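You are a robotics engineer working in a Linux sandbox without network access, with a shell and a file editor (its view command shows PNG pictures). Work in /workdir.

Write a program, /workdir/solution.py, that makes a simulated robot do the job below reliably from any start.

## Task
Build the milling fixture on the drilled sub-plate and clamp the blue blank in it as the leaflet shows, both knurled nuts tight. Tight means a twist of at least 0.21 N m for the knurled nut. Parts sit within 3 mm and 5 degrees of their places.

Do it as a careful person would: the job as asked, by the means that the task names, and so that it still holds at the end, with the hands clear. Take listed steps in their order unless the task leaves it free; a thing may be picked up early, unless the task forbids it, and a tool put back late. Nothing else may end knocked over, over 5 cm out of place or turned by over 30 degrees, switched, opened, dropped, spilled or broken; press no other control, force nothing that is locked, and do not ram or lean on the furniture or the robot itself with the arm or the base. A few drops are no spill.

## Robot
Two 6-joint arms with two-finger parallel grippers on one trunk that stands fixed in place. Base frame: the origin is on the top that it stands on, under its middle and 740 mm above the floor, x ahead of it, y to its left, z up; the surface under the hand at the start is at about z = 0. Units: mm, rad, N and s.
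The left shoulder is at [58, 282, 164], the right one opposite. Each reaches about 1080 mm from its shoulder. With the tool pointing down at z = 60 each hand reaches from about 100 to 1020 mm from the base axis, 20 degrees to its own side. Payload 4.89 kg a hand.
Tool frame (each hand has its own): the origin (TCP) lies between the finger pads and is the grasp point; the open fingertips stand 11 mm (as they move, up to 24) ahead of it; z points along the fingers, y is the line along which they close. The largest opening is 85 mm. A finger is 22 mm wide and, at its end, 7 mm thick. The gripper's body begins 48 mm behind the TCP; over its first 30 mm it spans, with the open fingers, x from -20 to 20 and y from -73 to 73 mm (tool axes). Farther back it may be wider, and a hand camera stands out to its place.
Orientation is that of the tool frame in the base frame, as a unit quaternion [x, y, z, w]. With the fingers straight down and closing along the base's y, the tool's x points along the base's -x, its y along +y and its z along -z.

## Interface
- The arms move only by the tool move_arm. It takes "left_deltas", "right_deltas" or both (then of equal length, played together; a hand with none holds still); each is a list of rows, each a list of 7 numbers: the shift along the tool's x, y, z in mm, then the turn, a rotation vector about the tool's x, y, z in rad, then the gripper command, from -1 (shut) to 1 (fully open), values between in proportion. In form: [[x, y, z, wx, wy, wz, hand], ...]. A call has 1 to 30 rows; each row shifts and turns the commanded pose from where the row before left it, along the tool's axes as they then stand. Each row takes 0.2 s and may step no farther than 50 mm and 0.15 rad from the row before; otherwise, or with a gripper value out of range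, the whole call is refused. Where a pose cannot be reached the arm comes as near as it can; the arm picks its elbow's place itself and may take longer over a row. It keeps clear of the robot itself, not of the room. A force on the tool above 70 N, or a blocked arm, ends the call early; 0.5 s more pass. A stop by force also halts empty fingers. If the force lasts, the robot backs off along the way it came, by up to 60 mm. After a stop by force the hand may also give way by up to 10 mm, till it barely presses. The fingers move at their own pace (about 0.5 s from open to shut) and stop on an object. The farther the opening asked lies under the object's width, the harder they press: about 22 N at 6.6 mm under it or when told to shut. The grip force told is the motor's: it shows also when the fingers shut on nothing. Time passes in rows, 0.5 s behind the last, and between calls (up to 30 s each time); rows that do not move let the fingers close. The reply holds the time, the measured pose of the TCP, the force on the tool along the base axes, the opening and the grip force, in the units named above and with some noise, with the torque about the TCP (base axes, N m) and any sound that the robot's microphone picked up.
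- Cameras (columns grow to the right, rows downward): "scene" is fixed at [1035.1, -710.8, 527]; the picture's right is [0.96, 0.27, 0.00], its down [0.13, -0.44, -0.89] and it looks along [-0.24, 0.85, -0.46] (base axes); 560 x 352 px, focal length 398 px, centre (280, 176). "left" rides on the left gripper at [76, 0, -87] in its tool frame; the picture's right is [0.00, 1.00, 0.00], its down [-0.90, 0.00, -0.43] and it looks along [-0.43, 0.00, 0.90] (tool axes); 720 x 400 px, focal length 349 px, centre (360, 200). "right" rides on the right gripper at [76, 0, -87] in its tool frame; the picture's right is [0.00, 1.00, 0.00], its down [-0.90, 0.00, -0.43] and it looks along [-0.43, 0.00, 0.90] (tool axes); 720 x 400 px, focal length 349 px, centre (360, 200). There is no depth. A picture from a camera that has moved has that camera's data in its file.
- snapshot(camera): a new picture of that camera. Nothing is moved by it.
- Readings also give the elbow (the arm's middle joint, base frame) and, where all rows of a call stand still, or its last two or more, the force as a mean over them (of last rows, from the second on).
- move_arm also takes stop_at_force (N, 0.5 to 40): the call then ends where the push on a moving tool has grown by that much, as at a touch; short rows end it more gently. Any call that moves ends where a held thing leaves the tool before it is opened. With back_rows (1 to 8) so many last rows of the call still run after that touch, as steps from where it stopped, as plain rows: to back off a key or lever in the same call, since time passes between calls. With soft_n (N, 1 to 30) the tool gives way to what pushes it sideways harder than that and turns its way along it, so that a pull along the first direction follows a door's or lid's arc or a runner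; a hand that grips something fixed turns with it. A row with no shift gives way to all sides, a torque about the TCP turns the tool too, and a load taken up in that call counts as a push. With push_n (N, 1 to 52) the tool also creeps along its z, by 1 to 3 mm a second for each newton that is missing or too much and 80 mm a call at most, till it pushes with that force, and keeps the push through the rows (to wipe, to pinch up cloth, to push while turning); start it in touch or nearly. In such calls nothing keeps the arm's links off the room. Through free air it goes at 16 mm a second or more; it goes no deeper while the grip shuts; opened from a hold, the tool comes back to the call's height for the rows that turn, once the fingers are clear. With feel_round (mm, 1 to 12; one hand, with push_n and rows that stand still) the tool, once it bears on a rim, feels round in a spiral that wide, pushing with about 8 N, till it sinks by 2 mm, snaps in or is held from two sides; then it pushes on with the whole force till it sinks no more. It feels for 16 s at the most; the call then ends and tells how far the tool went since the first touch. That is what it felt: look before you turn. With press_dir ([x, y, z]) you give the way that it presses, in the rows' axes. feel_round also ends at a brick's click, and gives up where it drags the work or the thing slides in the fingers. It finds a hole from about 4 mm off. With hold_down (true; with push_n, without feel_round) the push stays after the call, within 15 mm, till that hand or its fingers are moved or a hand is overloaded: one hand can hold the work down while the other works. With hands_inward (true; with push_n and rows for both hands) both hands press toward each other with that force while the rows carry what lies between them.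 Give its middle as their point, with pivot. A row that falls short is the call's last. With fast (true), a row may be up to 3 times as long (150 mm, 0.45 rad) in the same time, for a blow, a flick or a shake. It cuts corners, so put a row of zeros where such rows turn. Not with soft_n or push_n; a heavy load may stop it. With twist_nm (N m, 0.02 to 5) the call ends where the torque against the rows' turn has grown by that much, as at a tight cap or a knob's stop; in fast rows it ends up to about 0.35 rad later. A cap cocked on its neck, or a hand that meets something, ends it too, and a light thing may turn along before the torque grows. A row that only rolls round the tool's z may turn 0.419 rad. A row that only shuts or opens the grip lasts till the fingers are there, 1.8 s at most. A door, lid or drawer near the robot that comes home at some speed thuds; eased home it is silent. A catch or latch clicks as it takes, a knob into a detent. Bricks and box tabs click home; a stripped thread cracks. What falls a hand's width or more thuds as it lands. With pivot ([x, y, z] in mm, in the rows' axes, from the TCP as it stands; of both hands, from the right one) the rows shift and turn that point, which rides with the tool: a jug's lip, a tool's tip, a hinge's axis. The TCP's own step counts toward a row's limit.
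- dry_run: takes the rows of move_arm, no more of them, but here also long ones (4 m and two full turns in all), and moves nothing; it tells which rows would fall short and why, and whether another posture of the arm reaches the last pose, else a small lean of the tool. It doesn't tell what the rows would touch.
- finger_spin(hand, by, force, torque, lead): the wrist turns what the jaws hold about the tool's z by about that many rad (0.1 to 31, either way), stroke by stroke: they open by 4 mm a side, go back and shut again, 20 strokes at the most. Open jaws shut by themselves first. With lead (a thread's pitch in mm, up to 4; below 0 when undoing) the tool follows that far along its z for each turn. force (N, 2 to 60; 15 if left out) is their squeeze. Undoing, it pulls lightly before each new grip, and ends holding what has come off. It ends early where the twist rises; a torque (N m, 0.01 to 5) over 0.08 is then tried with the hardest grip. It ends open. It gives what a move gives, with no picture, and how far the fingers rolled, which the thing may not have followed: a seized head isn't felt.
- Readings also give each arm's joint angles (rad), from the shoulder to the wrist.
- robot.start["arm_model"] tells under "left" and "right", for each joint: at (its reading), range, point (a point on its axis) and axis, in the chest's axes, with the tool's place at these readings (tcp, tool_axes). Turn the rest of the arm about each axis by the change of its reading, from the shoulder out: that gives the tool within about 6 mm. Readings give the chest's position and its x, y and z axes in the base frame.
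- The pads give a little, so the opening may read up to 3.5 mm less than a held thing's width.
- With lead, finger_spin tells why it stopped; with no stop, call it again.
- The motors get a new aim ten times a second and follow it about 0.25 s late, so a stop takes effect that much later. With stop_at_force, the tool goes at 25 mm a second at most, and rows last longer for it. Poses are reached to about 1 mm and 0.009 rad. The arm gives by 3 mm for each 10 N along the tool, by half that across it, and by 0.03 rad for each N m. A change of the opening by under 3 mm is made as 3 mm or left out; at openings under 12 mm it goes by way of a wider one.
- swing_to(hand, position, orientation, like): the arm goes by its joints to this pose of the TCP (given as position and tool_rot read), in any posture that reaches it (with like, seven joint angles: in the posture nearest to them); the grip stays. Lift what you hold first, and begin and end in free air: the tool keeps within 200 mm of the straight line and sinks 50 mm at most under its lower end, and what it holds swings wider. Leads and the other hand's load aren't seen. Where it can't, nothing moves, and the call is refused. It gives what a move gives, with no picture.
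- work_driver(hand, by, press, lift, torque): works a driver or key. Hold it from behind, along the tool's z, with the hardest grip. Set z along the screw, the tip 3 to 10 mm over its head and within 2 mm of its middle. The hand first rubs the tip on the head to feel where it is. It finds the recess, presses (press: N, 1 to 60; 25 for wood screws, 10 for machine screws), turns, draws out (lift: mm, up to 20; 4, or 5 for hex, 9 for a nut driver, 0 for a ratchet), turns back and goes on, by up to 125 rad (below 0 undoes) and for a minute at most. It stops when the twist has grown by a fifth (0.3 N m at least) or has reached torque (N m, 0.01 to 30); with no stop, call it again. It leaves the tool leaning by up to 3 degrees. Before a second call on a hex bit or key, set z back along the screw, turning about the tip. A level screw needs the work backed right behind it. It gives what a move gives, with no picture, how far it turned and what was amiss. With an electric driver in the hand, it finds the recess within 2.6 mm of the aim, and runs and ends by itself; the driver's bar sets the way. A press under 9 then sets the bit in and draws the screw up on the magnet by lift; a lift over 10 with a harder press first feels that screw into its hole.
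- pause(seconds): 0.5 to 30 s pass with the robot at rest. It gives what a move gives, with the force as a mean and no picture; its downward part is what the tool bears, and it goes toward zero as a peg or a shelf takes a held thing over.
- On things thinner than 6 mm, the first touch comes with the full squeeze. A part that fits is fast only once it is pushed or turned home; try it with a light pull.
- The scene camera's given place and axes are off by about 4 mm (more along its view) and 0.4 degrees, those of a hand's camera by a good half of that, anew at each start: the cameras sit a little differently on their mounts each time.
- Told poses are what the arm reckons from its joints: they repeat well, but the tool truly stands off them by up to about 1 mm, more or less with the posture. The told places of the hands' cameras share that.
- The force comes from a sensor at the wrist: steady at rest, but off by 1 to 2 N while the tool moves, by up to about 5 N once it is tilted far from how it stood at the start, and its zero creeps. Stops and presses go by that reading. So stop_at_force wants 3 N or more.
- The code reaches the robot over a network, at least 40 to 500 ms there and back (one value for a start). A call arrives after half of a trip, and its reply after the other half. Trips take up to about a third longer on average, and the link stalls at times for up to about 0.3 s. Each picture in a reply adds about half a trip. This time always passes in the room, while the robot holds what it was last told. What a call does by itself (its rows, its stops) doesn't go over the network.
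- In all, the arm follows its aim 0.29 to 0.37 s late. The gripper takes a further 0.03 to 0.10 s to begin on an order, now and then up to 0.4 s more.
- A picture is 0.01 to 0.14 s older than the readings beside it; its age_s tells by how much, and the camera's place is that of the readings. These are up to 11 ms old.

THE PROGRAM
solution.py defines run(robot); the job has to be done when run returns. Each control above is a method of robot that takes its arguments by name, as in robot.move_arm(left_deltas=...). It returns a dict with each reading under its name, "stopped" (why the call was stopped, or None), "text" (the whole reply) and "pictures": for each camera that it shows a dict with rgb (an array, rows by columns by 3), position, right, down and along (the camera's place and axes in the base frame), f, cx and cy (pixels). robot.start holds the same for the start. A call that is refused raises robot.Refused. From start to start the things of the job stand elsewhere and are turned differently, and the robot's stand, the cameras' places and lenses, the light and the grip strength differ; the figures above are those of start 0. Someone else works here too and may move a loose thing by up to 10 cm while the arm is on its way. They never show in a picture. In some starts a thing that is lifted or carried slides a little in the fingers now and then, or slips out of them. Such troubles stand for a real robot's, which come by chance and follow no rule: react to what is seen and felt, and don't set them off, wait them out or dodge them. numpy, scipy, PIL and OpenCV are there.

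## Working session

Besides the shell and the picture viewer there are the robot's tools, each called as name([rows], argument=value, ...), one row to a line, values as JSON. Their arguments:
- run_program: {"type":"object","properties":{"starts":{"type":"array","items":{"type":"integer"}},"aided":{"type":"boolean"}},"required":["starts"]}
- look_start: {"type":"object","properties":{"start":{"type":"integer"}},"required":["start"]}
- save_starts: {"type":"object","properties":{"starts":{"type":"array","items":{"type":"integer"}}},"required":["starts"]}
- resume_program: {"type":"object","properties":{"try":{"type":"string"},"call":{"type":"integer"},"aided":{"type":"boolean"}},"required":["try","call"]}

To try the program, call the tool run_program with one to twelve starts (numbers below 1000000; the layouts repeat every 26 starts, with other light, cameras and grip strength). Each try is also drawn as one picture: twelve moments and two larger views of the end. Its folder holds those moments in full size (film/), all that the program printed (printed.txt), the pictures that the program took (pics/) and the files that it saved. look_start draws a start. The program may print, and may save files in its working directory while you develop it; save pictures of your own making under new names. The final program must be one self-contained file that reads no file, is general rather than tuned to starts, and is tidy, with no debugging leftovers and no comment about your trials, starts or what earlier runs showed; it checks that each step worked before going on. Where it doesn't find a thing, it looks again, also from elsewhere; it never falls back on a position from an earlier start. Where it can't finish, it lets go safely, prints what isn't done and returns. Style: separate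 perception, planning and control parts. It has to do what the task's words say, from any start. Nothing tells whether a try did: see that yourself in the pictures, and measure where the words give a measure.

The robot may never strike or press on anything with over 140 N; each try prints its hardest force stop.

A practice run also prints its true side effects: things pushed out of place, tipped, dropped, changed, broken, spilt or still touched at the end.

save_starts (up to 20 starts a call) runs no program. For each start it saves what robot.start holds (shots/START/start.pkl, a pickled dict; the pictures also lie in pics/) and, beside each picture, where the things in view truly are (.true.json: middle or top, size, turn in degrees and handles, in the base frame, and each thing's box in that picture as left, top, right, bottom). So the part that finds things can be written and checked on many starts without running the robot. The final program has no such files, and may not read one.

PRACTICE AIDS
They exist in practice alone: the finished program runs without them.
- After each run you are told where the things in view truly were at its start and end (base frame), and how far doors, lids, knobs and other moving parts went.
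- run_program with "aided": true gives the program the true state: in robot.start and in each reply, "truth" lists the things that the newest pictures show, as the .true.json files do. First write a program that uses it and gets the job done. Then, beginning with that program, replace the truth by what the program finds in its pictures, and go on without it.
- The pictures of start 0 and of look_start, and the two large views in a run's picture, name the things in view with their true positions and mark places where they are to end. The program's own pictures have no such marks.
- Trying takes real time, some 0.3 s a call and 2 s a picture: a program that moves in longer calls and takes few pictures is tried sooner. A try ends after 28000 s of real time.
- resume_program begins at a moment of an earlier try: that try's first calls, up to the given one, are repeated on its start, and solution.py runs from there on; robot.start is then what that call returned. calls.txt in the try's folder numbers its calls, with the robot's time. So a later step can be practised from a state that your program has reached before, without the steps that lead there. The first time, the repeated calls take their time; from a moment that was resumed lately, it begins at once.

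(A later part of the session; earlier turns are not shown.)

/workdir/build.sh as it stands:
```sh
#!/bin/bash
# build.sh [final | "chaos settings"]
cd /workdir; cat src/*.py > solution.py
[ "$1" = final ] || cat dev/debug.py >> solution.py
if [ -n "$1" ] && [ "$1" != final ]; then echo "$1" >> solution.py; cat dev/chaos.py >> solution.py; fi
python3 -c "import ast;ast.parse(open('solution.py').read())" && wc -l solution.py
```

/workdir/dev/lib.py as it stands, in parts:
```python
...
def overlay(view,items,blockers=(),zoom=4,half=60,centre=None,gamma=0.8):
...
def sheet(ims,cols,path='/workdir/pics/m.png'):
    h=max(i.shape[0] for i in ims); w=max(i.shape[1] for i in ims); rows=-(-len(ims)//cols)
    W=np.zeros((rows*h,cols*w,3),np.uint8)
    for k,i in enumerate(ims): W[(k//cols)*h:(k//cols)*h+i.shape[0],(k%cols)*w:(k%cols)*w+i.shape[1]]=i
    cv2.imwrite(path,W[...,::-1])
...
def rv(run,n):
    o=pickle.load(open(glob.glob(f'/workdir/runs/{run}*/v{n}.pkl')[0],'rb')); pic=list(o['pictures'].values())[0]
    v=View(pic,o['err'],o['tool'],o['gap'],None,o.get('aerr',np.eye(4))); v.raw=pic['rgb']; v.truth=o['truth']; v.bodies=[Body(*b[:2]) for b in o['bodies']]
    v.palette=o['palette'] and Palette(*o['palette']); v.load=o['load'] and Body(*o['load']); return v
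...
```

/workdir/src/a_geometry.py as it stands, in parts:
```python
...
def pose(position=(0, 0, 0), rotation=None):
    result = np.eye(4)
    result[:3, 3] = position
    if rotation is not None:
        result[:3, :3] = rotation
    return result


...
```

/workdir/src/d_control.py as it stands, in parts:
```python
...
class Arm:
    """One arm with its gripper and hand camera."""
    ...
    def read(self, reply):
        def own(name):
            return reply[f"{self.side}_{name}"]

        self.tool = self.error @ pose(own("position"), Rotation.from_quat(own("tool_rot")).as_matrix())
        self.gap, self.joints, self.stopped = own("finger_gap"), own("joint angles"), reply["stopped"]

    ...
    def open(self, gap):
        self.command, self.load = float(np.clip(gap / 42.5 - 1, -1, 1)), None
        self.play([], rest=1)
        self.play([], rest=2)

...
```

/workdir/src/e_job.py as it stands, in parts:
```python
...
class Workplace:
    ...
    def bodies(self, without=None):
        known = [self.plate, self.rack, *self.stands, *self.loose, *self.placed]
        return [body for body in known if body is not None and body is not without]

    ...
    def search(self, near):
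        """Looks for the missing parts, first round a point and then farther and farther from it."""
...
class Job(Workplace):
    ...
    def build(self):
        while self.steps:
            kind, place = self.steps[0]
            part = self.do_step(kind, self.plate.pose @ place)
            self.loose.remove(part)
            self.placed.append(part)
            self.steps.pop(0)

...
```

run_program(starts=[78,79,80,81,82,83,84,85,86,87,88,90], aided=true)

```text
start 78: the program ran to its end; ended at 1474 s after 593 calls; force stops 0; side effects: none; picture: runs/024_start78/film.png
truly, at the start (base frame, mm): heel post middle [815.0, -256.0, 34.0], turned -180.0 degrees; heel post middle [815.0, -212.0, 34.0], turned -180.0 degrees; locating pin middle [815.0, -168.0, 26.0], turned -180.0 degrees; locating pin middle [815.0, -124.0, 26.0], turned -180.0 degrees; rest button middle [865.0, -256.0, 18.0], turned -180.0 degrees; rest button middle [865.0, -212.0, 18.0], turned -180.0 degrees; rest button middle [865.0, -168.0, 18.0], turned -180.0 degrees; milling blank middle [993.0, 107.0, 12.0], turned 75.0 degrees; strap clamp middle [723.0, 313.0, 6.0], turned 121.0 degrees; thick washer middle [933.0, 344.0, 4.0], turned 153.0 degrees; strap clamp middle [828.0, 408.0, 6.0], turned 97.0 degrees; thick washer middle [930.0, 389.0, 4.0], turned 177.0 degrees; knurled nut middle [1000.0, 360.0, 9.0], turned -153.0 degrees; knurled nut middle [953.0, 289.0, 9.0], turned 158.0 degrees; leaflet middle [547.0, 125.0, 133.0], turned 83.0 degrees; calculator middle [500.0, 580.0, 10.0], turned 76.0 degrees
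truly, at the end (base frame, mm): heel post middle [835.0, -18.0, 40.0], turned -120.0 degrees; heel post middle [835.0, 238.0, 40.0], turned 165.0 degrees; rest button middle [819.0, 52.0, 24.0], turned 45.0 degrees; milling blank middle [835.0, 109.0, 48.0], turned 90.0 degrees; strap clamp middle [835.0, 13.0, 66.0], turned -90.0 degrees; thick washer middle [835.0, 17.0, 76.0], turned 98.0 degrees; strap clamp middle [835.0, 206.0, 66.0], turned 90.0 degrees; thick washer middle [835.0, 201.0, 76.0], turned 178.0 degrees; knurled nut middle [835.0, 202.0, 89.0], turned 9.0 degrees; knurled nut middle [835.0, 18.0, 89.0], turned 99.0 degrees
Trying again: CHAOS drop.
Trying again: CHAOS drop.
Trying again: CHAOS drop.
Done: the fixture is built and both nuts are tight.

start 79: the program ran to its end; ended at 1592 s after 582 calls; force stops 0; side effects: none; picture: runs/024_start79/film.png
truly, at the start (base frame, mm): heel post middle [815.0, -256.0, 34.0], turned -180.0 degrees; heel post middle [815.0, -212.0, 34.0], turned -180.0 degrees; locating pin middle [815.0, -168.0, 26.0], turned -180.0 degrees; locating pin middle [815.0, -124.0, 26.0], turned -180.0 degrees; rest button middle [865.0, -256.0, 18.0], turned -180.0 degrees; rest button middle [865.0, -212.0, 18.0], turned -180.0 degrees; rest button middle [865.0, -168.0, 18.0], turned -180.0 degrees; milling blank middle [973.0, 156.0, 12.0], turned 102.0 degrees; strap clamp middle [706.0, 395.0, 6.0], turned 58.0 degrees; thick washer middle [934.0, 335.0, 4.0], turned 163.0 degrees; strap clamp middle [723.0, 273.0, 6.0], turned 85.0 degrees; thick washer middle [981.0, 397.0, 4.0], turned 173.0 degrees; knurled nut middle [825.0, 389.0, 9.0], turned 167.0 degrees; knurled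 nut middle [829.0, 442.0, 9.0], turned -173.0 degrees; leaflet middle [565.0, 113.0, 133.0], turned 91.0 degrees
truly, at the end (base frame, mm): heel post middle [835.0, -18.0, 40.0], turned -95.0 degrees; heel post middle [835.0, 238.0, 40.0], turned 165.0 degrees; rest button middle [819.0, 52.0, 24.0], turned 61.0 degrees; milling blank middle [834.0, 110.0, 48.0], turned 90.0 degrees; strap clamp middle [835.0, 207.0, 66.0], turned 90.0 degrees; thick washer middle [836.0, 18.0, 76.0], turned 149.0 degrees; strap clamp middle [835.0, 13.0, 66.0], turned -90.0 degrees; thick washer middle [835.0, 202.0, 76.0], turned 172.0 degrees; knurled nut middle [835.0, 18.0, 89.0], turned 138.0 degrees; knurled nut middle [835.0, 202.0, 89.0], turned 134.0 degrees
truly, parts that move: brown mailer tuck flap turns from 90 (shut) to 0 (open) degrees: -0 at the start, -0 to -0 on the way, -0 at the end
Trying again: the right arm was stopped on its way: stopped in row 5 (right hand): the held thing left the tool; the commanded pose is now the measured one.
Trying again: the post is not where it was.
Trying again: CHAOS drop.
Trying again: the nut is not where it was.
Done: the fixture is built and both nuts are tight.

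start 80: the program ran to its end; ended at 1922 s after 826 calls; force stops 0; side effects: none; picture: runs/024_start80/film.png
truly, at the start (base frame, mm): heel post middle [815.0, -256.0, 34.0], turned -180.0 degrees; heel post middle [815.0, -212.0, 34.0], turned -180.0 degrees; locating pin middle [815.0, -168.0, 26.0], turned -180.0 degrees; locating pin middle [815.0, -124.0, 26.0], turned -180.0 degrees; rest button middle [865.0, -256.0, 18.0], turned -180.0 degrees; rest button middle [865.0, -212.0, 18.0], turned -180.0 degrees; rest button middle [865.0, -168.0, 18.0], turned -180.0 degrees; milling blank middle [1019.0, 117.0, 12.0], turned 89.0 degrees; strap clamp middle [611.0, 284.0, 6.0], turned 53.0 degrees; thick washer middle [981.0, 224.0, 4.0], turned 170.0 degrees; strap clamp middle [816.0, 387.0, 6.0], turned 95.0 degrees; thick washer middle [964.0, 386.0, 4.0], turned 155.0 degrees; knurled nut middle [942.0, 329.0, 9.0], turned -172.0 degrees; knurled nut middle [983.0, 442.0, 9.0], turned -144.0 degrees; leaflet middle [550.0, -20.0, 133.0], turned 78.0 degrees; calculator middle [500.0, 580.0, 10.0], turned 76.0 degrees
truly, at the end (base frame, mm): heel post middle [835.0, -18.0, 40.0], turned -59.0 degrees; heel post middle [835.0, 238.0, 40.0], turned -132.0 degrees; rest button middle [819.0, 52.0, 24.0], turned 45.0 degrees; milling blank middle [836.0, 111.0, 48.0], turned 91.0 degrees; strap clamp middle [835.0, 14.0, 66.0], turned -90.0 degrees; thick washer middle [835.0, 18.0, 76.0], turned 166.0 degrees; strap clamp middle [835.0, 207.0, 66.0], turned 91.0 degrees; knurled nut middle [835.0, 18.0, 89.0], turned 131.0 degrees; knurled nut middle [835.0, 202.0, 89.0], turned 165.0 degrees
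truly, parts that move: brown mailer tuck flap turns from 90 (shut) to 0 (open) degrees: -0 at the start, -0 to -0 on the way, -0 at the end
Trying again: CHAOS drop.
Trying again: CHAOS drop.
Trying again: CHAOS drop.
Trying again: no clear way for the left arm.
Trying again: no clear way for the left arm.
Trying again: the left arm was stopped on its way: stopped in row 9 (left hand): the held thing left the tool; the commanded pose is now the measured one.
Trying again: the washer is not where it was.
Done: the fixture is built and both nuts are tight.

start 81: the program ran to its end; ended at 1705 s after 668 calls; force stops 0; side effects: none; picture: runs/024_start81/film.png
truly, at the start (base frame, mm): heel post middle [815.0, -256.0, 34.0], turned -180.0 degrees; heel post middle [815.0, -212.0, 34.0], turned -180.0 degrees; locating pin middle [815.0, -168.0, 26.0], turned -180.0 degrees; locating pin middle [815.0, -124.0, 26.0], turned -180.0 degrees; rest button middle [865.0, -256.0, 18.0], turned -180.0 degrees; rest button middle [865.0, -212.0, 18.0], turned -180.0 degrees; rest button middle [865.0, -168.0, 18.0], turned -180.0 degrees; milling blank middle [1003.0, 89.0, 12.0], turned 79.0 degrees; strap clamp middle [734.0, 387.0, 6.0], turned 105.0 degrees; thick washer middle [867.0, 330.0, 4.0], turned -165.0 degrees; strap clamp middle [797.0, 420.0, 6.0], turned 97.0 degrees; thick washer middle [937.0, 317.0, 4.0], turned 176.0 degrees; knurled nut middle [959.0, 250.0, 9.0], turned -144.0 degrees; knurled nut middle [971.0, 429.0, 9.0], turned -178.0 degrees; leaflet middle [574.0, 6.0, 133.0], turned 72.0 degrees
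truly, at the end (base frame, mm): heel post middle [835.0, -18.0, 40.0], turned -60.0 degrees; heel post middle [835.0, 238.0, 40.0], turned 153.0 degrees; rest button middle [819.0, 52.0, 24.0], turned 45.0 degrees; milling blank middle [835.0, 109.0, 48.0], turned 90.0 degrees; strap clamp middle [835.0, 14.0, 66.0], turned -90.0 degrees; thick washer middle [835.0, 18.0, 76.0], turned 180.0 degrees; strap clamp middle [835.0, 207.0, 66.0], turned 89.0 degrees; thick washer middle [836.0, 202.0, 76.0], turned 175.0 degrees; knurled nut middle [835.0, 18.0, 89.0], turned 159.0 degrees; knurled nut middle [835.0, 202.0, 89.0], turned 115.0 degrees
truly, parts that move: brown mailer tuck flap turns from 90 (shut) to 0 (open) degrees: -0 at the start, -0 to -0 on the way, -0 at the end
Trying again: no clear way for the left arm.
Trying again: no clear way for the left arm.
Trying again: the blank is not where it was.
Trying again: CHAOS drop.
Trying again: the left arm was stopped on its way: stopped in row 6 (left hand): the held thing left the tool; the commanded pose is now the measured one.
Trying again: the fingers missed the nut.
Done: the fixture is built and both nuts are tight.

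start 82: the program ran to its end; ended at 1600 s after 544 calls; force stops 0; side effects: none; picture: runs/024_start82/film.png
truly, at the start (base frame, mm): heel post middle [815.0, -256.0, 34.0], turned -180.0 degrees; heel post middle [815.0, -212.0, 34.0], turned -180.0 degrees; locating pin middle [815.0, -168.0, 26.0], turned -180.0 degrees; locating pin middle [815.0, -124.0, 26.0], turned -180.0 degrees; rest button middle [865.0, -256.0, 18.0], turned -180.0 degrees; rest button middle [865.0, -212.0, 18.0], turned -180.0 degrees; rest button middle [865.0, -168.0, 18.0], turned -180.0 degrees; milling blank middle [951.0, 30.0, 12.0], turned 93.0 degrees; strap clamp middle [743.0, 327.0, 6.0], turned 68.0 degrees; thick washer middle [969.0, 312.0, 4.0], turned 158.0 degrees; strap clamp middle [824.0, 360.0, 6.0], turned 114.0 degrees; thick washer middle [913.0, 304.0, 4.0], turned -159.0 degrees; knurled nut middle [931.0, 366.0, 9.0], turned 170.0 degrees; knurled nut middle [1032.0, 332.0, 9.0], turned -174.0 degrees; leaflet middle [556.0, 35.0, 133.0], turned 107.0 degrees; leaflet middle [214.0, 110.0, 133.0], turned -90.0 degrees
truly, at the end (base frame, mm): heel post middle [835.0, -18.0, 40.0], turned -119.0 degrees; heel post middle [835.0, 238.0, 40.0], turned -165.0 degrees; rest button middle [819.0, 52.0, 24.0], turned -180.0 degrees; milling blank middle [835.0, 109.0, 48.0], turned 90.0 degrees; strap clamp middle [835.0, 13.0, 66.0], turned -90.0 degrees; thick washer middle [835.0, 201.0, 76.0], turned 162.0 degrees; strap clamp middle [835.0, 207.0, 66.0], turned 90.0 degrees; thick washer middle [835.0, 18.0, 76.0], turned -175.0 degrees; knurled nut middle [835.0, 18.0, 89.0], turned 105.0 degrees; knurled nut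 middle [835.0, 202.0, 89.0], turned -8.0 degrees
Trying again: the post is not where it was.
Done: the fixture is built and both nuts are tight.

start 83: the program ran to its end; ended at 807 s after 361 calls; force stops 0; side effects: none; picture: runs/024_start83/film.png
truly, at the start (base frame, mm): heel post middle [815.0, -256.0, 34.0], turned -180.0 degrees; heel post middle [815.0, -212.0, 34.0], turned -180.0 degrees; locating pin middle [815.0, -168.0, 26.0], turned -180.0 degrees; locating pin middle [815.0, -124.0, 26.0], turned -180.0 degrees; rest button middle [865.0, -256.0, 18.0], turned -180.0 degrees; rest button middle [865.0, -212.0, 18.0], turned -180.0 degrees; rest button middle [865.0, -168.0, 18.0], turned -180.0 degrees; milling blank middle [963.0, 129.0, 12.0], turned 106.0 degrees; strap clamp middle [758.0, 391.0, 6.0], turned 104.0 degrees; thick washer middle [952.0, 254.0, 4.0], turned -175.0 degrees; strap clamp middle [829.0, 362.0, 6.0], turned 90.0 degrees; thick washer middle [876.0, 332.0, 4.0], turned 144.0 degrees; knurled nut middle [948.0, 334.0, 9.0], turned 145.0 degrees; knurled nut middle [1035.0, 398.0, 9.0], turned 178.0 degrees; leaflet middle [576.0, 22.0, 133.0], turned 77.0 degrees; leaflet middle [214.0, 110.0, 133.0], turned -90.0 degrees
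truly, at the end (base frame, mm): heel post middle [835.0, -18.0, 40.0], turned -59.0 degrees; heel post middle [835.0, 238.0, 40.0], turned -180.0 degrees; locating pin middle [835.0, 86.0, 32.0], turned -15.0 degrees; locating pin middle [835.0, 134.0, 32.0], turned 121.0 degrees; rest button middle [819.0, 52.0, 24.0], turned 60.0 degrees; rest button middle [851.0, 52.0, 24.0], turned 120.0 degrees; rest button middle [835.0, 168.0, 24.0], turned 150.0 degrees; milling blank middle [942.0, 135.0, 12.0], turned 99.0 degrees; strap clamp middle [758.0, 391.0, 6.0], turned 104.0 degrees; thick washer middle [952.0, 254.0, 4.0], turned -175.0 degrees; strap clamp middle [829.0, 362.0, 6.0], turned 90.0 degrees; thick washer middle [876.0, 332.0, 4.0], turned 144.0 degrees; knurled nut middle [948.0, 334.0, 9.0], turned 145.0 degrees; knurled nut middle [1035.0, 398.0, 9.0], turned 178.0 degrees
truly, parts that move: brown mailer tuck flap turns from 90 (shut) to 0 (open) degrees: -0 at the start, -0 to -0 on the way, -0 at the end
Trying again: the blank is not where it was.
Trying again: CHAOS drop.
Trying again: no hand can take a blank to its place.
Trying again: no hand can take a blank to its place.
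Trying again: no hand can take a blank to its place.
Trying again: no hand can take a blank to its place.
Trying again: no hand can take a blank to its place.
Trying again: no hand can take a blank to its place.
Trying again: no hand can take a blank to its place.
Trying again: no hand can take a blank to its place.
Trying again: no hand can take a blank to its place.
Trying again: no hand can take a blank to its place.
Trying again: no hand can take a blank to its place.
Trying again: no hand can take a blank to its place.
Trying again: no hand can take a blank to its place.
Trying again: no hand can take a blank to its place.
Setback: a blank could not be put in its place.
Not done: still to be fitted are blank, strap, strap, washer, washer, nut, nut.

start 84: the program ran to its end; ended at 863 s after 397 calls; force stops 0; side effects: none; picture: runs/024_start84/film.png
truly, at the start (base frame, mm): heel post middle [815.0, -256.0, 34.0], turned -180.0 degrees; heel post middle [815.0, -212.0, 34.0], turned -180.0 degrees; locating pin middle [815.0, -168.0, 26.0], turned -180.0 degrees; locating pin middle [815.0, -124.0, 26.0], turned -180.0 degrees; rest button middle [865.0, -256.0, 18.0], turned -180.0 degrees; rest button middle [865.0, -212.0, 18.0], turned -180.0 degrees; rest button middle [865.0, -168.0, 18.0], turned -180.0 degrees; milling blank middle [985.0, 13.0, 12.0], turned 128.0 degrees; strap clamp middle [744.0, 370.0, 6.0], turned 98.0 degrees; thick washer middle [800.0, 318.0, 4.0], turned 161.0 degrees; strap clamp middle [801.0, 395.0, 6.0], turned 100.0 degrees; thick washer middle [893.0, 402.0, 4.0], turned -142.0 degrees; knurled nut middle [939.0, 331.0, 9.0], turned 166.0 degrees; knurled nut middle [957.0, 438.0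, 9.0], turned -175.0 degrees; leaflet middle [515.0, 18.0, 133.0], turned 82.0 degrees; leaflet middle [214.0, 110.0, 133.0], turned -90.0 degrees
truly, at the end (base frame, mm): heel post middle [835.0, -18.0, 40.0], turned -120.0 degrees; heel post middle [835.0, 238.0, 40.0], turned 167.0 degrees; locating pin middle [835.0, 86.0, 32.0], turned -15.0 degrees; locating pin middle [835.0, 134.0, 32.0], turned 120.0 degrees; rest button middle [819.0, 52.0, 24.0], turned 45.0 degrees; rest button middle [851.0, 52.0, 24.0], turned 120.0 degrees; rest button middle [835.0, 168.0, 24.0], turned 80.0 degrees; milling blank middle [933.0, 31.0, 12.0], turned 95.0 degrees; strap clamp middle [744.0, 370.0, 6.0], turned 98.0 degrees; thick washer middle [800.0, 318.0, 4.0], turned 161.0 degrees; strap clamp middle [801.0, 395.0, 6.0], turned 100.0 degrees; thick washer middle [893.0, 402.0, 4.0], turned -142.0 degrees; knurled nut middle [939.0, 331.0, 9.0], turned 166.0 degrees; knurled nut middle [957.0, 438.0, 9.0], turned -175.0 degrees
truly, parts that move: brown mailer tuck flap turns from 90 (shut) to 0 (open) degrees: -0 at the start, -0 to -0 on the way, -0 at the end
Trying again: CHAOS drop.
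Trying again: CHAOS drop.
Trying again: no hand can take a blank to its place.
Trying again: no hand can take a blank to its place.
Trying again: no hand can take a blank to its place.
Trying again: no hand can take a blank to its place.
Trying again: no hand can take a blank to its place.
Trying again: no hand can take a blank to its place.
Trying again: no hand can take a blank to its place.
Trying again: no hand can take a blank to its place.
Trying again: no hand can take a blank to its place.
Trying again: no hand can take a blank to its place.
Trying again: no hand can take a blank to its place.
Trying again: no hand can take a blank to its place.
Trying again: no hand can take a blank to its place.
Trying again: no hand can take a blank to its place.
Trying again: no hand can take a blank to its place.
Setback: a blank could not be put in its place.
Not done: still to be fitted are blank, strap, strap, washer, washer, nut, nut.

start 85: the program ran to its end; ended at 2070 s after 665 calls; force stops 0; side effects: none; picture: runs/024_start85/film.png
truly, at the start (base frame, mm): heel post middle [815.0, -256.0, 34.0], turned -180.0 degrees; heel post middle [815.0, -212.0, 34.0], turned -180.0 degrees; locating pin middle [815.0, -168.0, 26.0], turned -180.0 degrees; locating pin middle [815.0, -124.0, 26.0], turned -180.0 degrees; rest button middle [865.0, -256.0, 18.0], turned -180.0 degrees; rest button middle [865.0, -212.0, 18.0], turned -180.0 degrees; rest button middle [865.0, -168.0, 18.0], turned -180.0 degrees; milling blank middle [960.0, 73.0, 12.0], turned 97.0 degrees; strap clamp middle [627.0, 344.0, 6.0], turned 99.0 degrees; thick washer middle [953.0, 317.0, 4.0], turned -172.0 degrees; strap clamp middle [741.0, 301.0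, 6.0], turned 82.0 degrees; thick washer middle [980.0, 391.0, 4.0], turned -142.0 degrees; knurled nut middle [965.0, 257.0, 9.0], turned 179.0 degrees; knurled nut middle [818.0, 453.0, 9.0], turned 163.0 degrees; leaflet middle [620.0, -17.0, 133.0], turned 88.0 degrees; leaflet middle [214.0, 110.0, 133.0], turned -90.0 degrees
truly, at the end (base frame, mm): heel post middle [835.0, -18.0, 40.0], turned -60.0 degrees; heel post middle [835.0, 238.0, 40.0], turned -180.0 degrees; rest button middle [819.0, 52.0, 24.0], turned -147.0 degrees; milling blank middle [835.0, 109.0, 48.0], turned 90.0 degrees; strap clamp middle [835.0, 207.0, 66.0], turned 90.0 degrees; thick washer middle [835.0, 18.0, 76.0], turned 174.0 degrees; strap clamp middle [835.0, 13.0, 66.0], turned -91.0 degrees; thick washer middle [835.0, 202.0, 76.0], turned -141.0 degrees; knurled nut middle [835.0, 18.0, 89.0], turned 112.0 degrees; knurled nut middle [835.0, 202.0, 89.0], turned 92.0 degrees
Trying again: CHAOS drop.
Trying again: CHAOS drop.
Trying again: CHAOS drop.
Done: the fixture is built and both nuts are tight.

start 86: the program ran to its end; ended at 746 s after 142 calls; force stops 0; side effects: none; picture: runs/024_start86/film.png
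truly, at the start (base frame, mm): heel post middle [815.0, -256.0, 34.0], turned -180.0 degrees; heel post middle [815.0, -212.0, 34.0], turned -180.0 degrees; locating pin middle [815.0, -168.0, 26.0], turned -180.0 degrees; locating pin middle [815.0, -124.0, 26.0], turned -180.0 degrees; rest button middle [865.0, -256.0, 18.0], turned -180.0 degrees; rest button middle [865.0, -212.0, 18.0], turned -180.0 degrees; rest button middle [865.0, -168.0, 18.0], turned -180.0 degrees; milling blank middle [1001.0, 38.0, 12.0], turned 80.0 degrees; strap clamp middle [740.0, 361.0, 6.0], turned 75.0 degrees; thick washer middle [886.0, 357.0, 4.0], turned -150.0 degrees; strap clamp middle [823.0, 364.0, 6.0], turned 78.0 degrees; thick washer middle [941.0, 423.0, 4.0], turned 165.0 degrees; knurled nut middle [942.0, 314.0, 9.0], turned -177.0 degrees; knurled nut middle [988.0, 400.0, 9.0], turned -177.0 degrees; leaflet middle [580.0, 209.0, 133.0], turned 84.0 degrees; calculator middle [500.0, 580.0, 10.0], turned 76.0 degrees
truly, at the end (base frame, mm): heel post middle [815.0, -256.0, 34.0], turned -180.0 degrees; heel post middle [815.0, -212.0, 34.0], turned -180.0 degrees; locating pin middle [815.0, -168.0, 26.0], turned -180.0 degrees; locating pin middle [815.0, -124.0, 26.0], turned -180.0 degrees; rest button middle [759.0, 65.0, 12.0], turned 55.0 degrees; rest button middle [851.0, 52.0, 24.0], turned 121.0 degrees; rest button middle [835.0, 168.0, 24.0], turned 152.0 degrees; milling blank middle [1001.0, 38.0, 12.0], turned 80.0 degrees; strap clamp middle [740.0, 361.0, 6.0], turned 75.0 degrees; thick washer middle [886.0, 357.0, 4.0], turned -150.0 degrees; strap clamp middle [823.0, 364.0, 6.0], turned 78.0 degrees; thick washer middle [941.0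, 423.0, 4.0], turned 165.0 degrees; knurled nut middle [942.0, 314.0, 9.0], turned -177.0 degrees; knurled nut middle [988.0, 400.0, 9.0], turned -177.0 degrees; leaflet middle [580.0, 209.0, 133.0], turned 84.0 degrees
Trying again: CHAOS drop.
Trying again: no hand can take a button to its place.
Trying again: no hand can take a button to its place.
Trying again: no hand can take a button to its place.
Trying again: no hand can take a button to its place.
Trying again: no hand can take a button to its place.
Trying again: no hand can take a button to its place.
Trying again: no hand can take a button to its place.
Trying again: no hand can take a button to its place.
Trying again: no hand can take a button to its place.
Trying again: no hand can take a button to its place.
Trying again: no hand can take a button to its place.
Trying again: no hand can take a button to its place.
Trying again: no hand can take a button to its place.
Trying again: no hand can take a button to its place.
Trying again: no hand can take a button to its place.
Setback: a button could not be put in its place.
Not done: still to be fitted are button, pin, pin, post, post, blank, strap, strap, washer, washer, nut, nut.

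start 87: the program ran to its end; ended at 1575 s after 633 calls; force stops 0; side effects: none; picture: runs/024_start87/film.png
truly, at the start (base frame, mm): heel post middle [815.0, -256.0, 34.0], turned -180.0 degrees; heel post middle [815.0, -212.0, 34.0], turned -180.0 degrees; locating pin middle [815.0, -168.0, 26.0], turned -180.0 degrees; locating pin middle [815.0, -124.0, 26.0], turned -180.0 degrees; rest button middle [865.0, -256.0, 18.0], turned -180.0 degrees; rest button middle [865.0, -212.0, 18.0], turned -180.0 degrees; rest button middle [865.0, -168.0, 18.0], turned -180.0 degrees; milling blank middle [1011.0, 159.0, 12.0], turned 109.0 degrees; strap clamp middle [735.0, 345.0, 6.0], turned 102.0 degrees; thick washer middle [806.0, 307.0, 4.0], turned 164.0 degrees; strap clamp middle [824.0, 393.0, 6.0], turned 97.0 degrees; thick washer middle [910.0, 401.0, 4.0], turned -177.0 degrees; knurled nut middle [965.0, 327.0, 9.0], turned 166.0 degrees; knurled nut middle [900.0, 461.0, 9.0], turned 165.0 degrees; leaflet middle [543.0, 19.0, 133.0], turned 99.0 degrees; leaflet middle [214.0, 110.0, 133.0], turned -90.0 degrees
truly, at the end (base frame, mm): heel post middle [835.0, -18.0, 40.0], turned -120.0 degrees; heel post middle [835.0, 238.0, 40.0], turned 165.0 degrees; rest button middle [819.0, 52.0, 24.0], turned -180.0 degrees; milling blank middle [835.0, 110.0, 48.0], turned 90.0 degrees; strap clamp middle [835.0, 13.0, 66.0], turned -90.0 degrees; thick washer middle [836.0, 18.0, 76.0], turned 150.0 degrees; strap clamp middle [834.0, 207.0, 66.0], turned 90.0 degrees; thick washer middle [835.0, 201.0, 76.0], turned 165.0 degrees; knurled nut middle [835.0, 18.0, 89.0], turned 106.0 degrees; knurled nut middle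 [835.0, 202.0, 89.0], turned 118.0 degrees
truly, parts that move: brown mailer tuck flap turns from 90 (shut) to 0 (open) degrees: -0 at the start, -0 to -0 on the way, -0 at the end
Trying again: CHAOS drop.
Trying again: the nut is not where it was.
Trying again: CHAOS drop.
Done: the fixture is built and both nuts are tight.

start 88: the program ran to its end; ended at 779 s after 340 calls; force stops 0; side effects: none; picture: runs/024_start88/film.png
truly, at the start (base frame, mm): heel post middle [815.0, -256.0, 34.0], turned -180.0 degrees; heel post middle [815.0, -212.0, 34.0], turned -180.0 degrees; locating pin middle [815.0, -168.0, 26.0], turned -180.0 degrees; locating pin middle [815.0, -124.0, 26.0], turned -180.0 degrees; rest button middle [865.0, -256.0, 18.0], turned -180.0 degrees; rest button middle [865.0, -212.0, 18.0], turned -180.0 degrees; rest button middle [865.0, -168.0, 18.0], turned -180.0 degrees; milling blank middle [967.0, 17.0, 12.0], turned 92.0 degrees; strap clamp middle [753.0, 384.0, 6.0], turned 76.0 degrees; thick washer middle [927.0, 302.0, 4.0], turned 149.0 degrees; strap clamp middle [815.0, 335.0, 6.0], turned 90.0 degrees; thick washer middle [858.0, 356.0, 4.0], turned 157.0 degrees; knurled nut middle [979.0, 287.0, 9.0], turned -150.0 degrees; knurled nut middle [859.0, 464.0, 9.0], turned -178.0 degrees; leaflet middle [624.0, 82.0, 133.0], turned 85.0 degrees; leaflet middle [214.0, 110.0, 133.0], turned -90.0 degrees
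truly, at the end (base frame, mm): heel post middle [835.0, -18.0, 40.0], turned -44.0 degrees; heel post middle [835.0, 238.0, 40.0], turned -89.0 degrees; locating pin middle [835.0, 86.0, 32.0], turned 90.0 degrees; locating pin middle [835.0, 134.0, 32.0], turned 136.0 degrees; rest button middle [819.0, 52.0, 24.0], turned 166.0 degrees; rest button middle [851.0, 52.0, 24.0], turned 120.0 degrees; rest button middle [835.0, 168.0, 24.0], turned 151.0 degrees; milling blank middle [926.0, -6.0, 27.0], turned 73.0 degrees; strap clamp middle [753.0, 384.0, 6.0], turned 76.0 degrees; thick washer middle [927.0, 302.0, 4.0], turned 149.0 degrees; strap clamp middle [815.0, 335.0, 6.0], turned 90.0 degrees; thick washer middle [858.0, 356.0, 4.0], turned 157.0 degrees; knurled nut middle [979.0, 287.0, 9.0], turned -150.0 degrees; knurled nut middle [859.0, 464.0, 9.0], turned -178.0 degrees
Trying again: CHAOS drop.
Trying again: no hand can take a blank to its place.
Trying again: no hand can take a blank to its place.
Trying again: no hand can take a blank to its place.
Trying again: no hand can take a blank to its place.
Trying again: no hand can take a blank to its place.
Trying again: no hand can take a blank to its place.
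Trying again: no hand can take a blank to its place.
Trying again: no hand can take a blank to its place.
Trying again: no hand can take a blank to its place.
Trying again: no hand can take a blank to its place.
Trying again: no hand can take a blank to its place.
Trying again: no hand can take a blank to its place.
Trying again: no hand can take a blank to its place.
Trying again: no hand can take a blank to its place.
Setback: a blank could not be put in its place.
Not done: still to be fitted are blank, strap, strap, washer, washer, nut, nut.

start 90: the program ran to its end; ended at 1057 s after 461 calls; force stops 0; side effects: none; picture: runs/024_start90/film.png
truly, at the start (base frame, mm): heel post middle [815.0, -256.0, 34.0], turned -180.0 degrees; heel post middle [815.0, -212.0, 34.0], turned -180.0 degrees; locating pin middle [815.0, -168.0, 26.0], turned -180.0 degrees; locating pin middle [815.0, -124.0, 26.0], turned -180.0 degrees; rest button middle [865.0, -256.0, 18.0], turned -180.0 degrees; rest button middle [865.0, -212.0, 18.0], turned -180.0 degrees; rest button middle [865.0, -168.0, 18.0], turned -180.0 degrees; milling blank middle [996.0, 49.0, 12.0], turned 111.0 degrees; strap clamp middle [702.0, 396.0, 6.0], turned 96.0 degrees; thick washer middle [945.0, 253.0, 4.0], turned 151.0 degrees; strap clamp middle [779.0, 412.0, 6.0], turned 64.0 degrees; thick washer middle [879.0, 374.0, 4.0], turned 169.0 degrees; knurled nut middle [1043.0, 327.0, 9.0], turned 177.0 degrees; knurled nut middle [960.0, 341.0, 9.0], turned 151.0 degrees; leaflet middle [551.0, 127.0, 133.0], turned 87.0 degrees; calculator middle [500.0, 580.0, 10.0], turned 76.0 degrees
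truly, at the end (base frame, mm): heel post middle [835.0, -18.0, 40.0], turned -120.0 degrees; heel post middle [835.0, 238.0, 40.0], turned 166.0 degrees; locating pin middle [835.0, 86.0, 32.0], turned -1.0 degrees; locating pin middle [835.0, 134.0, 32.0], turned 121.0 degrees; rest button middle [819.0, 52.0, 24.0], turned 45.0 degrees; rest button middle [851.0, 52.0, 24.0], turned 123.0 degrees; rest button middle [835.0, 168.0, 24.0], turned -36.0 degrees; milling blank middle [863.0, 109.0, 49.0], turned 90.0 degrees; strap clamp middle [702.0, 396.0, 6.0], turned 96.0 degrees; thick washer middle [945.0, 253.0, 4.0], turned 151.0 degrees; strap clamp middle [779.0, 412.0, 6.0], turned 64.0 degrees; thick washer middle [879.0, 374.0, 4.0], turned 169.0 degrees; knurled nut middle [1043.0, 327.0, 9.0], turned 177.0 degrees; knurled nut middle [960.0, 341.0, 9.0], turned 151.0 degrees
truly, parts that move: brown mailer tuck flap turns from 90 (shut) to 0 (open) degrees: -0 at the start, -0 to -0 on the way, -0 at the end
Trying again: CHAOS drop.
Trying again: CHAOS drop.
Trying again: CHAOS drop.
Trying again: no hand can take a blank to its place.
Trying again: no hand can take a blank to its place.
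Trying again: no hand can take a blank to its place.
Trying again: no hand can take a blank to its place.
Trying again: no hand can take a blank to its place.
Trying again: no hand can take a blank to its place.
Trying again: no hand can take a blank to its place.
Trying again: no hand can take a blank to its place.
Trying again: no hand can take a blank to its place.
Trying again: no hand can take a blank to its place.
Trying again: no hand can take a blank to its place.
Trying again: no hand can take a blank to its place.
Trying again: no hand can take a blank to its place.
Trying again: no hand can take a blank to its place.
Setback: a blank could not be put in its place.
Not done: still to be fitted are blank, strap, strap, washer, washer, nut, nut.
```

```bash
cd /workdir
cat > dev/ev <<'E'
#!/bin/bash
# ev RUN : only the events round setbacks
cd /workdir; W=400 dev/lg $1 | grep -E "CHAOS|identify|PRINT|> (drag|set_aside)|Traceback|Error|plan =>.*(t[1-9][0-9.]*[ )]|None| [0-9][0-9]+\.[0-9]s)" | grep -v "again: CHAOS" | sed 's/^\[\([0-9]*\) [0-9]*\]/\1/; s/PRINT Trying again//; s/identify => /id/; s/ z\[.*\]//; s/(v[0-9]* v[0-9]* \(v[0-9]*\))/\1 /; s/TRUTH/T/; s/\.0,/,/g; s/was stopped on its way//' | uniq -f1 | cut -c1-${W:-170}
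E
chmod +x dev/ev; for s in 83 84 86 88 90; do echo == $s; dev/ev 024_start$s | awk '!s[substr($0,5,40)]++' | tail -6; done
```

```text
== 83
315 plan => (None False) 2.9s
316 plan => (None False) 3.1s
317 plan => (None False) 3.2s
319 plan => (None False) 3.3s
321 PRINT Setback: a blank could not be put in its place.
361 PRINT Not done: still to be fitted are blank, strap, strap, washer, washer, nut, nut.
== 84
352 plan => (None False) 3.5s
353 plan => (None False) 3.6s
355 plan => (None False) 2.4s
358 plan => (None False) 3.1s
359 PRINT Setback: a blank could not be put in its place.
397 PRINT Not done: still to be fitted are blank, strap, strap, washer, washer, nut, nut.
== 86
136 plan => (None False) 70.7s
137 plan => (None False) 77.5s
138 plan => (None False) 69.2s
139 plan => (None False) 76.6s
140 PRINT Setback: a button could not be put in its place.
142 PRINT Not done: still to be fitted are button, pin, pin, post, post, blank, strap, strap, washer, washer, nut, nut.
== 88
331 plan => (None False) 6.0s
332 plan => (None False) 6.2s
333 plan => (None False) 5.4s
334 plan => (None False) 7.2s
338 PRINT Setback: a blank could not be put in its place.
340 PRINT Not done: still to be fitted are blank, strap, strap, washer, washer, nut, nut.
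== 90
400 id([854.6 156.5 38. ]y90.1t34.6 0.36) v62 blank mid[861.4 156.6 47.9]T [863, 109, 49.0] y90.0 t35 20.8s
409 id([855.1 109.5 38.1]y90.2t34.4 0.67) v66 blank mid[861.9 109.5 48. ]T [863, 109, 49.0] y90.0 t35 21.3s
409 plan => (None False) 
409 : no hand can take a blank to its place.
423 PRINT Setback: a blank could not be put in its place.
461 PRINT Not done: still to be fitted are blank, strap, strap, washer, washer, nut, nut.
```

```bash
cd /workdir && sed -i 's/plan =>.\*(t\[1-9\]\[0-9.\]\*\[ )\]|None| /plan =>.*(t[1-9][0-9.]*[ )]| /; s/| grep -v "again: CHAOS"/| grep -v "again: CHAOS\\|None False\\|no hand can"/' dev/ev && for s in 83 84 86 88 90; do echo == $s; dev/ev 024_start$s; done; cat > dev/t23.py <<'E'
exec(open('/workdir/dev/lib.py').read())
import re
ims=[]
for run in sys.argv[1:]:
    l=[l for l in open(glob.glob(f'/workdir/runs/{run}*/log.txt')[0]) if 'identify' in l][-1]
    ns=re.search(r'\(v(\d+) v(\d+)',l).groups()
    for n in ns:
        v=rv(run,int(n)); ims.append(overlay(v,[('plate',v.bodies[0].pose)][:0] or [('rack',pose((0,0,-500)))],zoom=1.2,half=(150,125),centre=(360,151)))
sheet(ims,4)
E
python3 dev/t23.py 024_start83 024_start84 024_start86 024_start88 024_start90
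```

```text
== 83
254 CHAOS belief blank[964.1 129.9 -0. ]y106.9 [988.6 166.4 -0. ]y98.3
259 : the blank is not where it was.
274 id([962.5 129.6 -0. ]y106.8 0.72) v43 blank mid[962.5 129.6 12. ]T [963, 129, 12.0] y106.0 t0 21.2s
287 CHAOS drop blank 2 7
290 !! put CHAOS drop
307 id([941.2 135.9 0. ]y99.8 0.72) v48 blank mid[941.2 135.9 12. ]T [942, 135, 12.0] y99.0 t0 22.0s
321 PRINT Setback: a blank could not be put in its place.
361 PRINT Not done: still to be fitted are blank, strap, strap, washer, washer, nut, nut.
== 84
61 CHAOS drop button 16 18
64 !! put CHAOS drop
81 id([788.4 158. 31.9]y-44.7t90.0 0.70) v20 button mid[788.1 158.4 31.9]T [788, 156, 32.0] y-135.0 t90 2.9s
324 CHAOS drop blank 4 14
327 !! put CHAOS drop
344 id([933. 32.9 -0.2]y95.4 0.76) v51 blank mid[933. 32.9 11.8]T [933, 31, 12.0] y95.0 t0 17.9s
359 PRINT Setback: a blank could not be put in its place.
397 PRINT Not done: still to be fitted are blank, strap, strap, washer, washer, nut, nut.
== 86
103 CHAOS drop button 42 46
108 !! put CHAOS drop
125 id([758.1 64.2 12. ]y35.8t180.0 0.74) v26 button mid[758.1 64.2 11.5]T [759, 65, 12.0] y55.0 t180 5.3s
140 PRINT Setback: a button could not be put in its place.
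142 PRINT Not done: still to be fitted are button, pin, pin, post, post, blank, strap, strap, washer, washer, nut, nut.
== 88
168 plan => (M(right c11.5 w20 lean -0>0 tip[0. 0. 12.] to [834.4 -18.1 24. ]y60.2) False) 78.5s
190 plan => (M(left c7.3 w20 lean 7>8 tip[-1.6 0. 12.1] to [833.4 237.9 24. ]y135.2 slide1) False) 11.2s
276 > drag blank[965.5 17.4 -0. ]y91.8 M(right c3.3 w70 lean 30>30 tip[4.3 -8.5 29.5] to [945.5 -62.6 -0. ]y76.8 slide1)
304 CHAOS drop blank 6 15
307 !! put CHAOS drop
324 id([936.7 -9.5 26.9]y73.2t90.0 0.63) v48 blank mid[925.2 -6. 26.9]T [926, -6, 27.0] y73.0 t90 20.4s
338 PRINT Setback: a blank could not be put in its place.
340 PRINT Not done: still to be fitted are blank, strap, strap, washer, washer, nut, nut.
== 90
60 CHAOS drop button 0 18
63 !! put CHAOS drop
80 id([861.1 -168.5 17.8]y120.5 0.69) v20 button mid[861.1 -168.5 18.3]T [865, -168, 18.0] y-171.0 t0 5.2s
138 id([849.4 52.3 24. ]y89.9 0.71) v28 button mid[849.4 52.3 24.5]T [851, 52, 24.0] y123.0 t0 6.5s
333 CHAOS drop blank 6 11
336 !! put CHAOS drop
353 id([871.4 136.5 24.3]y109.6 0.23) v53 blank mid[871.4 136.5 36.3]T [887, 91, 38.0] y109.0 t10 22.6s
353 id([867.7 136.6 28.3]y109.3t10.0 0.29) v51 blank mid[869.7 136.6 40.2]T [887, 91, 38.0] y109.0 t10 20.9s
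353 id([865.3 83. 23.8]y107.1 0.18) v52 blank mid[865.3 83. 35.8]T [887, 91, 38.0] y109.0 t10 20.4s
368 id([883.7 90.8 24.9]y109.4t10.4 0.66) v58 blank mid[885.9 90.8 36.7]T [887, 91, 38.0] y109.0 t10 20.0s
380 CHAOS drop blank 4 8
383 !! put CHAOS drop
400 id([854.6 156.6 38. ]y90.1t34.7 0.35) v63 blank mid[861.4 156.7 47.8]T [863, 109, 49.0] y90.0 t35 21.3s
400 id([797.7 133.6 44.1]y90.0t26.2 0.27) v61 blank mid[803. 133.6 54.9]T [863, 109, 49.0] y90.0 t35 23.1s
400 id([854.6 156.5 38. ]y90.1t34.6 0.36) v62 blank mid[861.4 156.6 47.9]T [863, 109, 49.0] y90.0 t35 20.8s
409 id([855.1 109.5 38.1]y90.2t34.4 0.67) v66 blank mid[861.9 109.5 48. ]T [863, 109, 49.0] y90.0 t35 21.3s
423 PRINT Setback: a blank could not be put in its place.
461 PRINT Not done: still to be fitted are blank, strap, strap, washer, washer, nut, nut.
```

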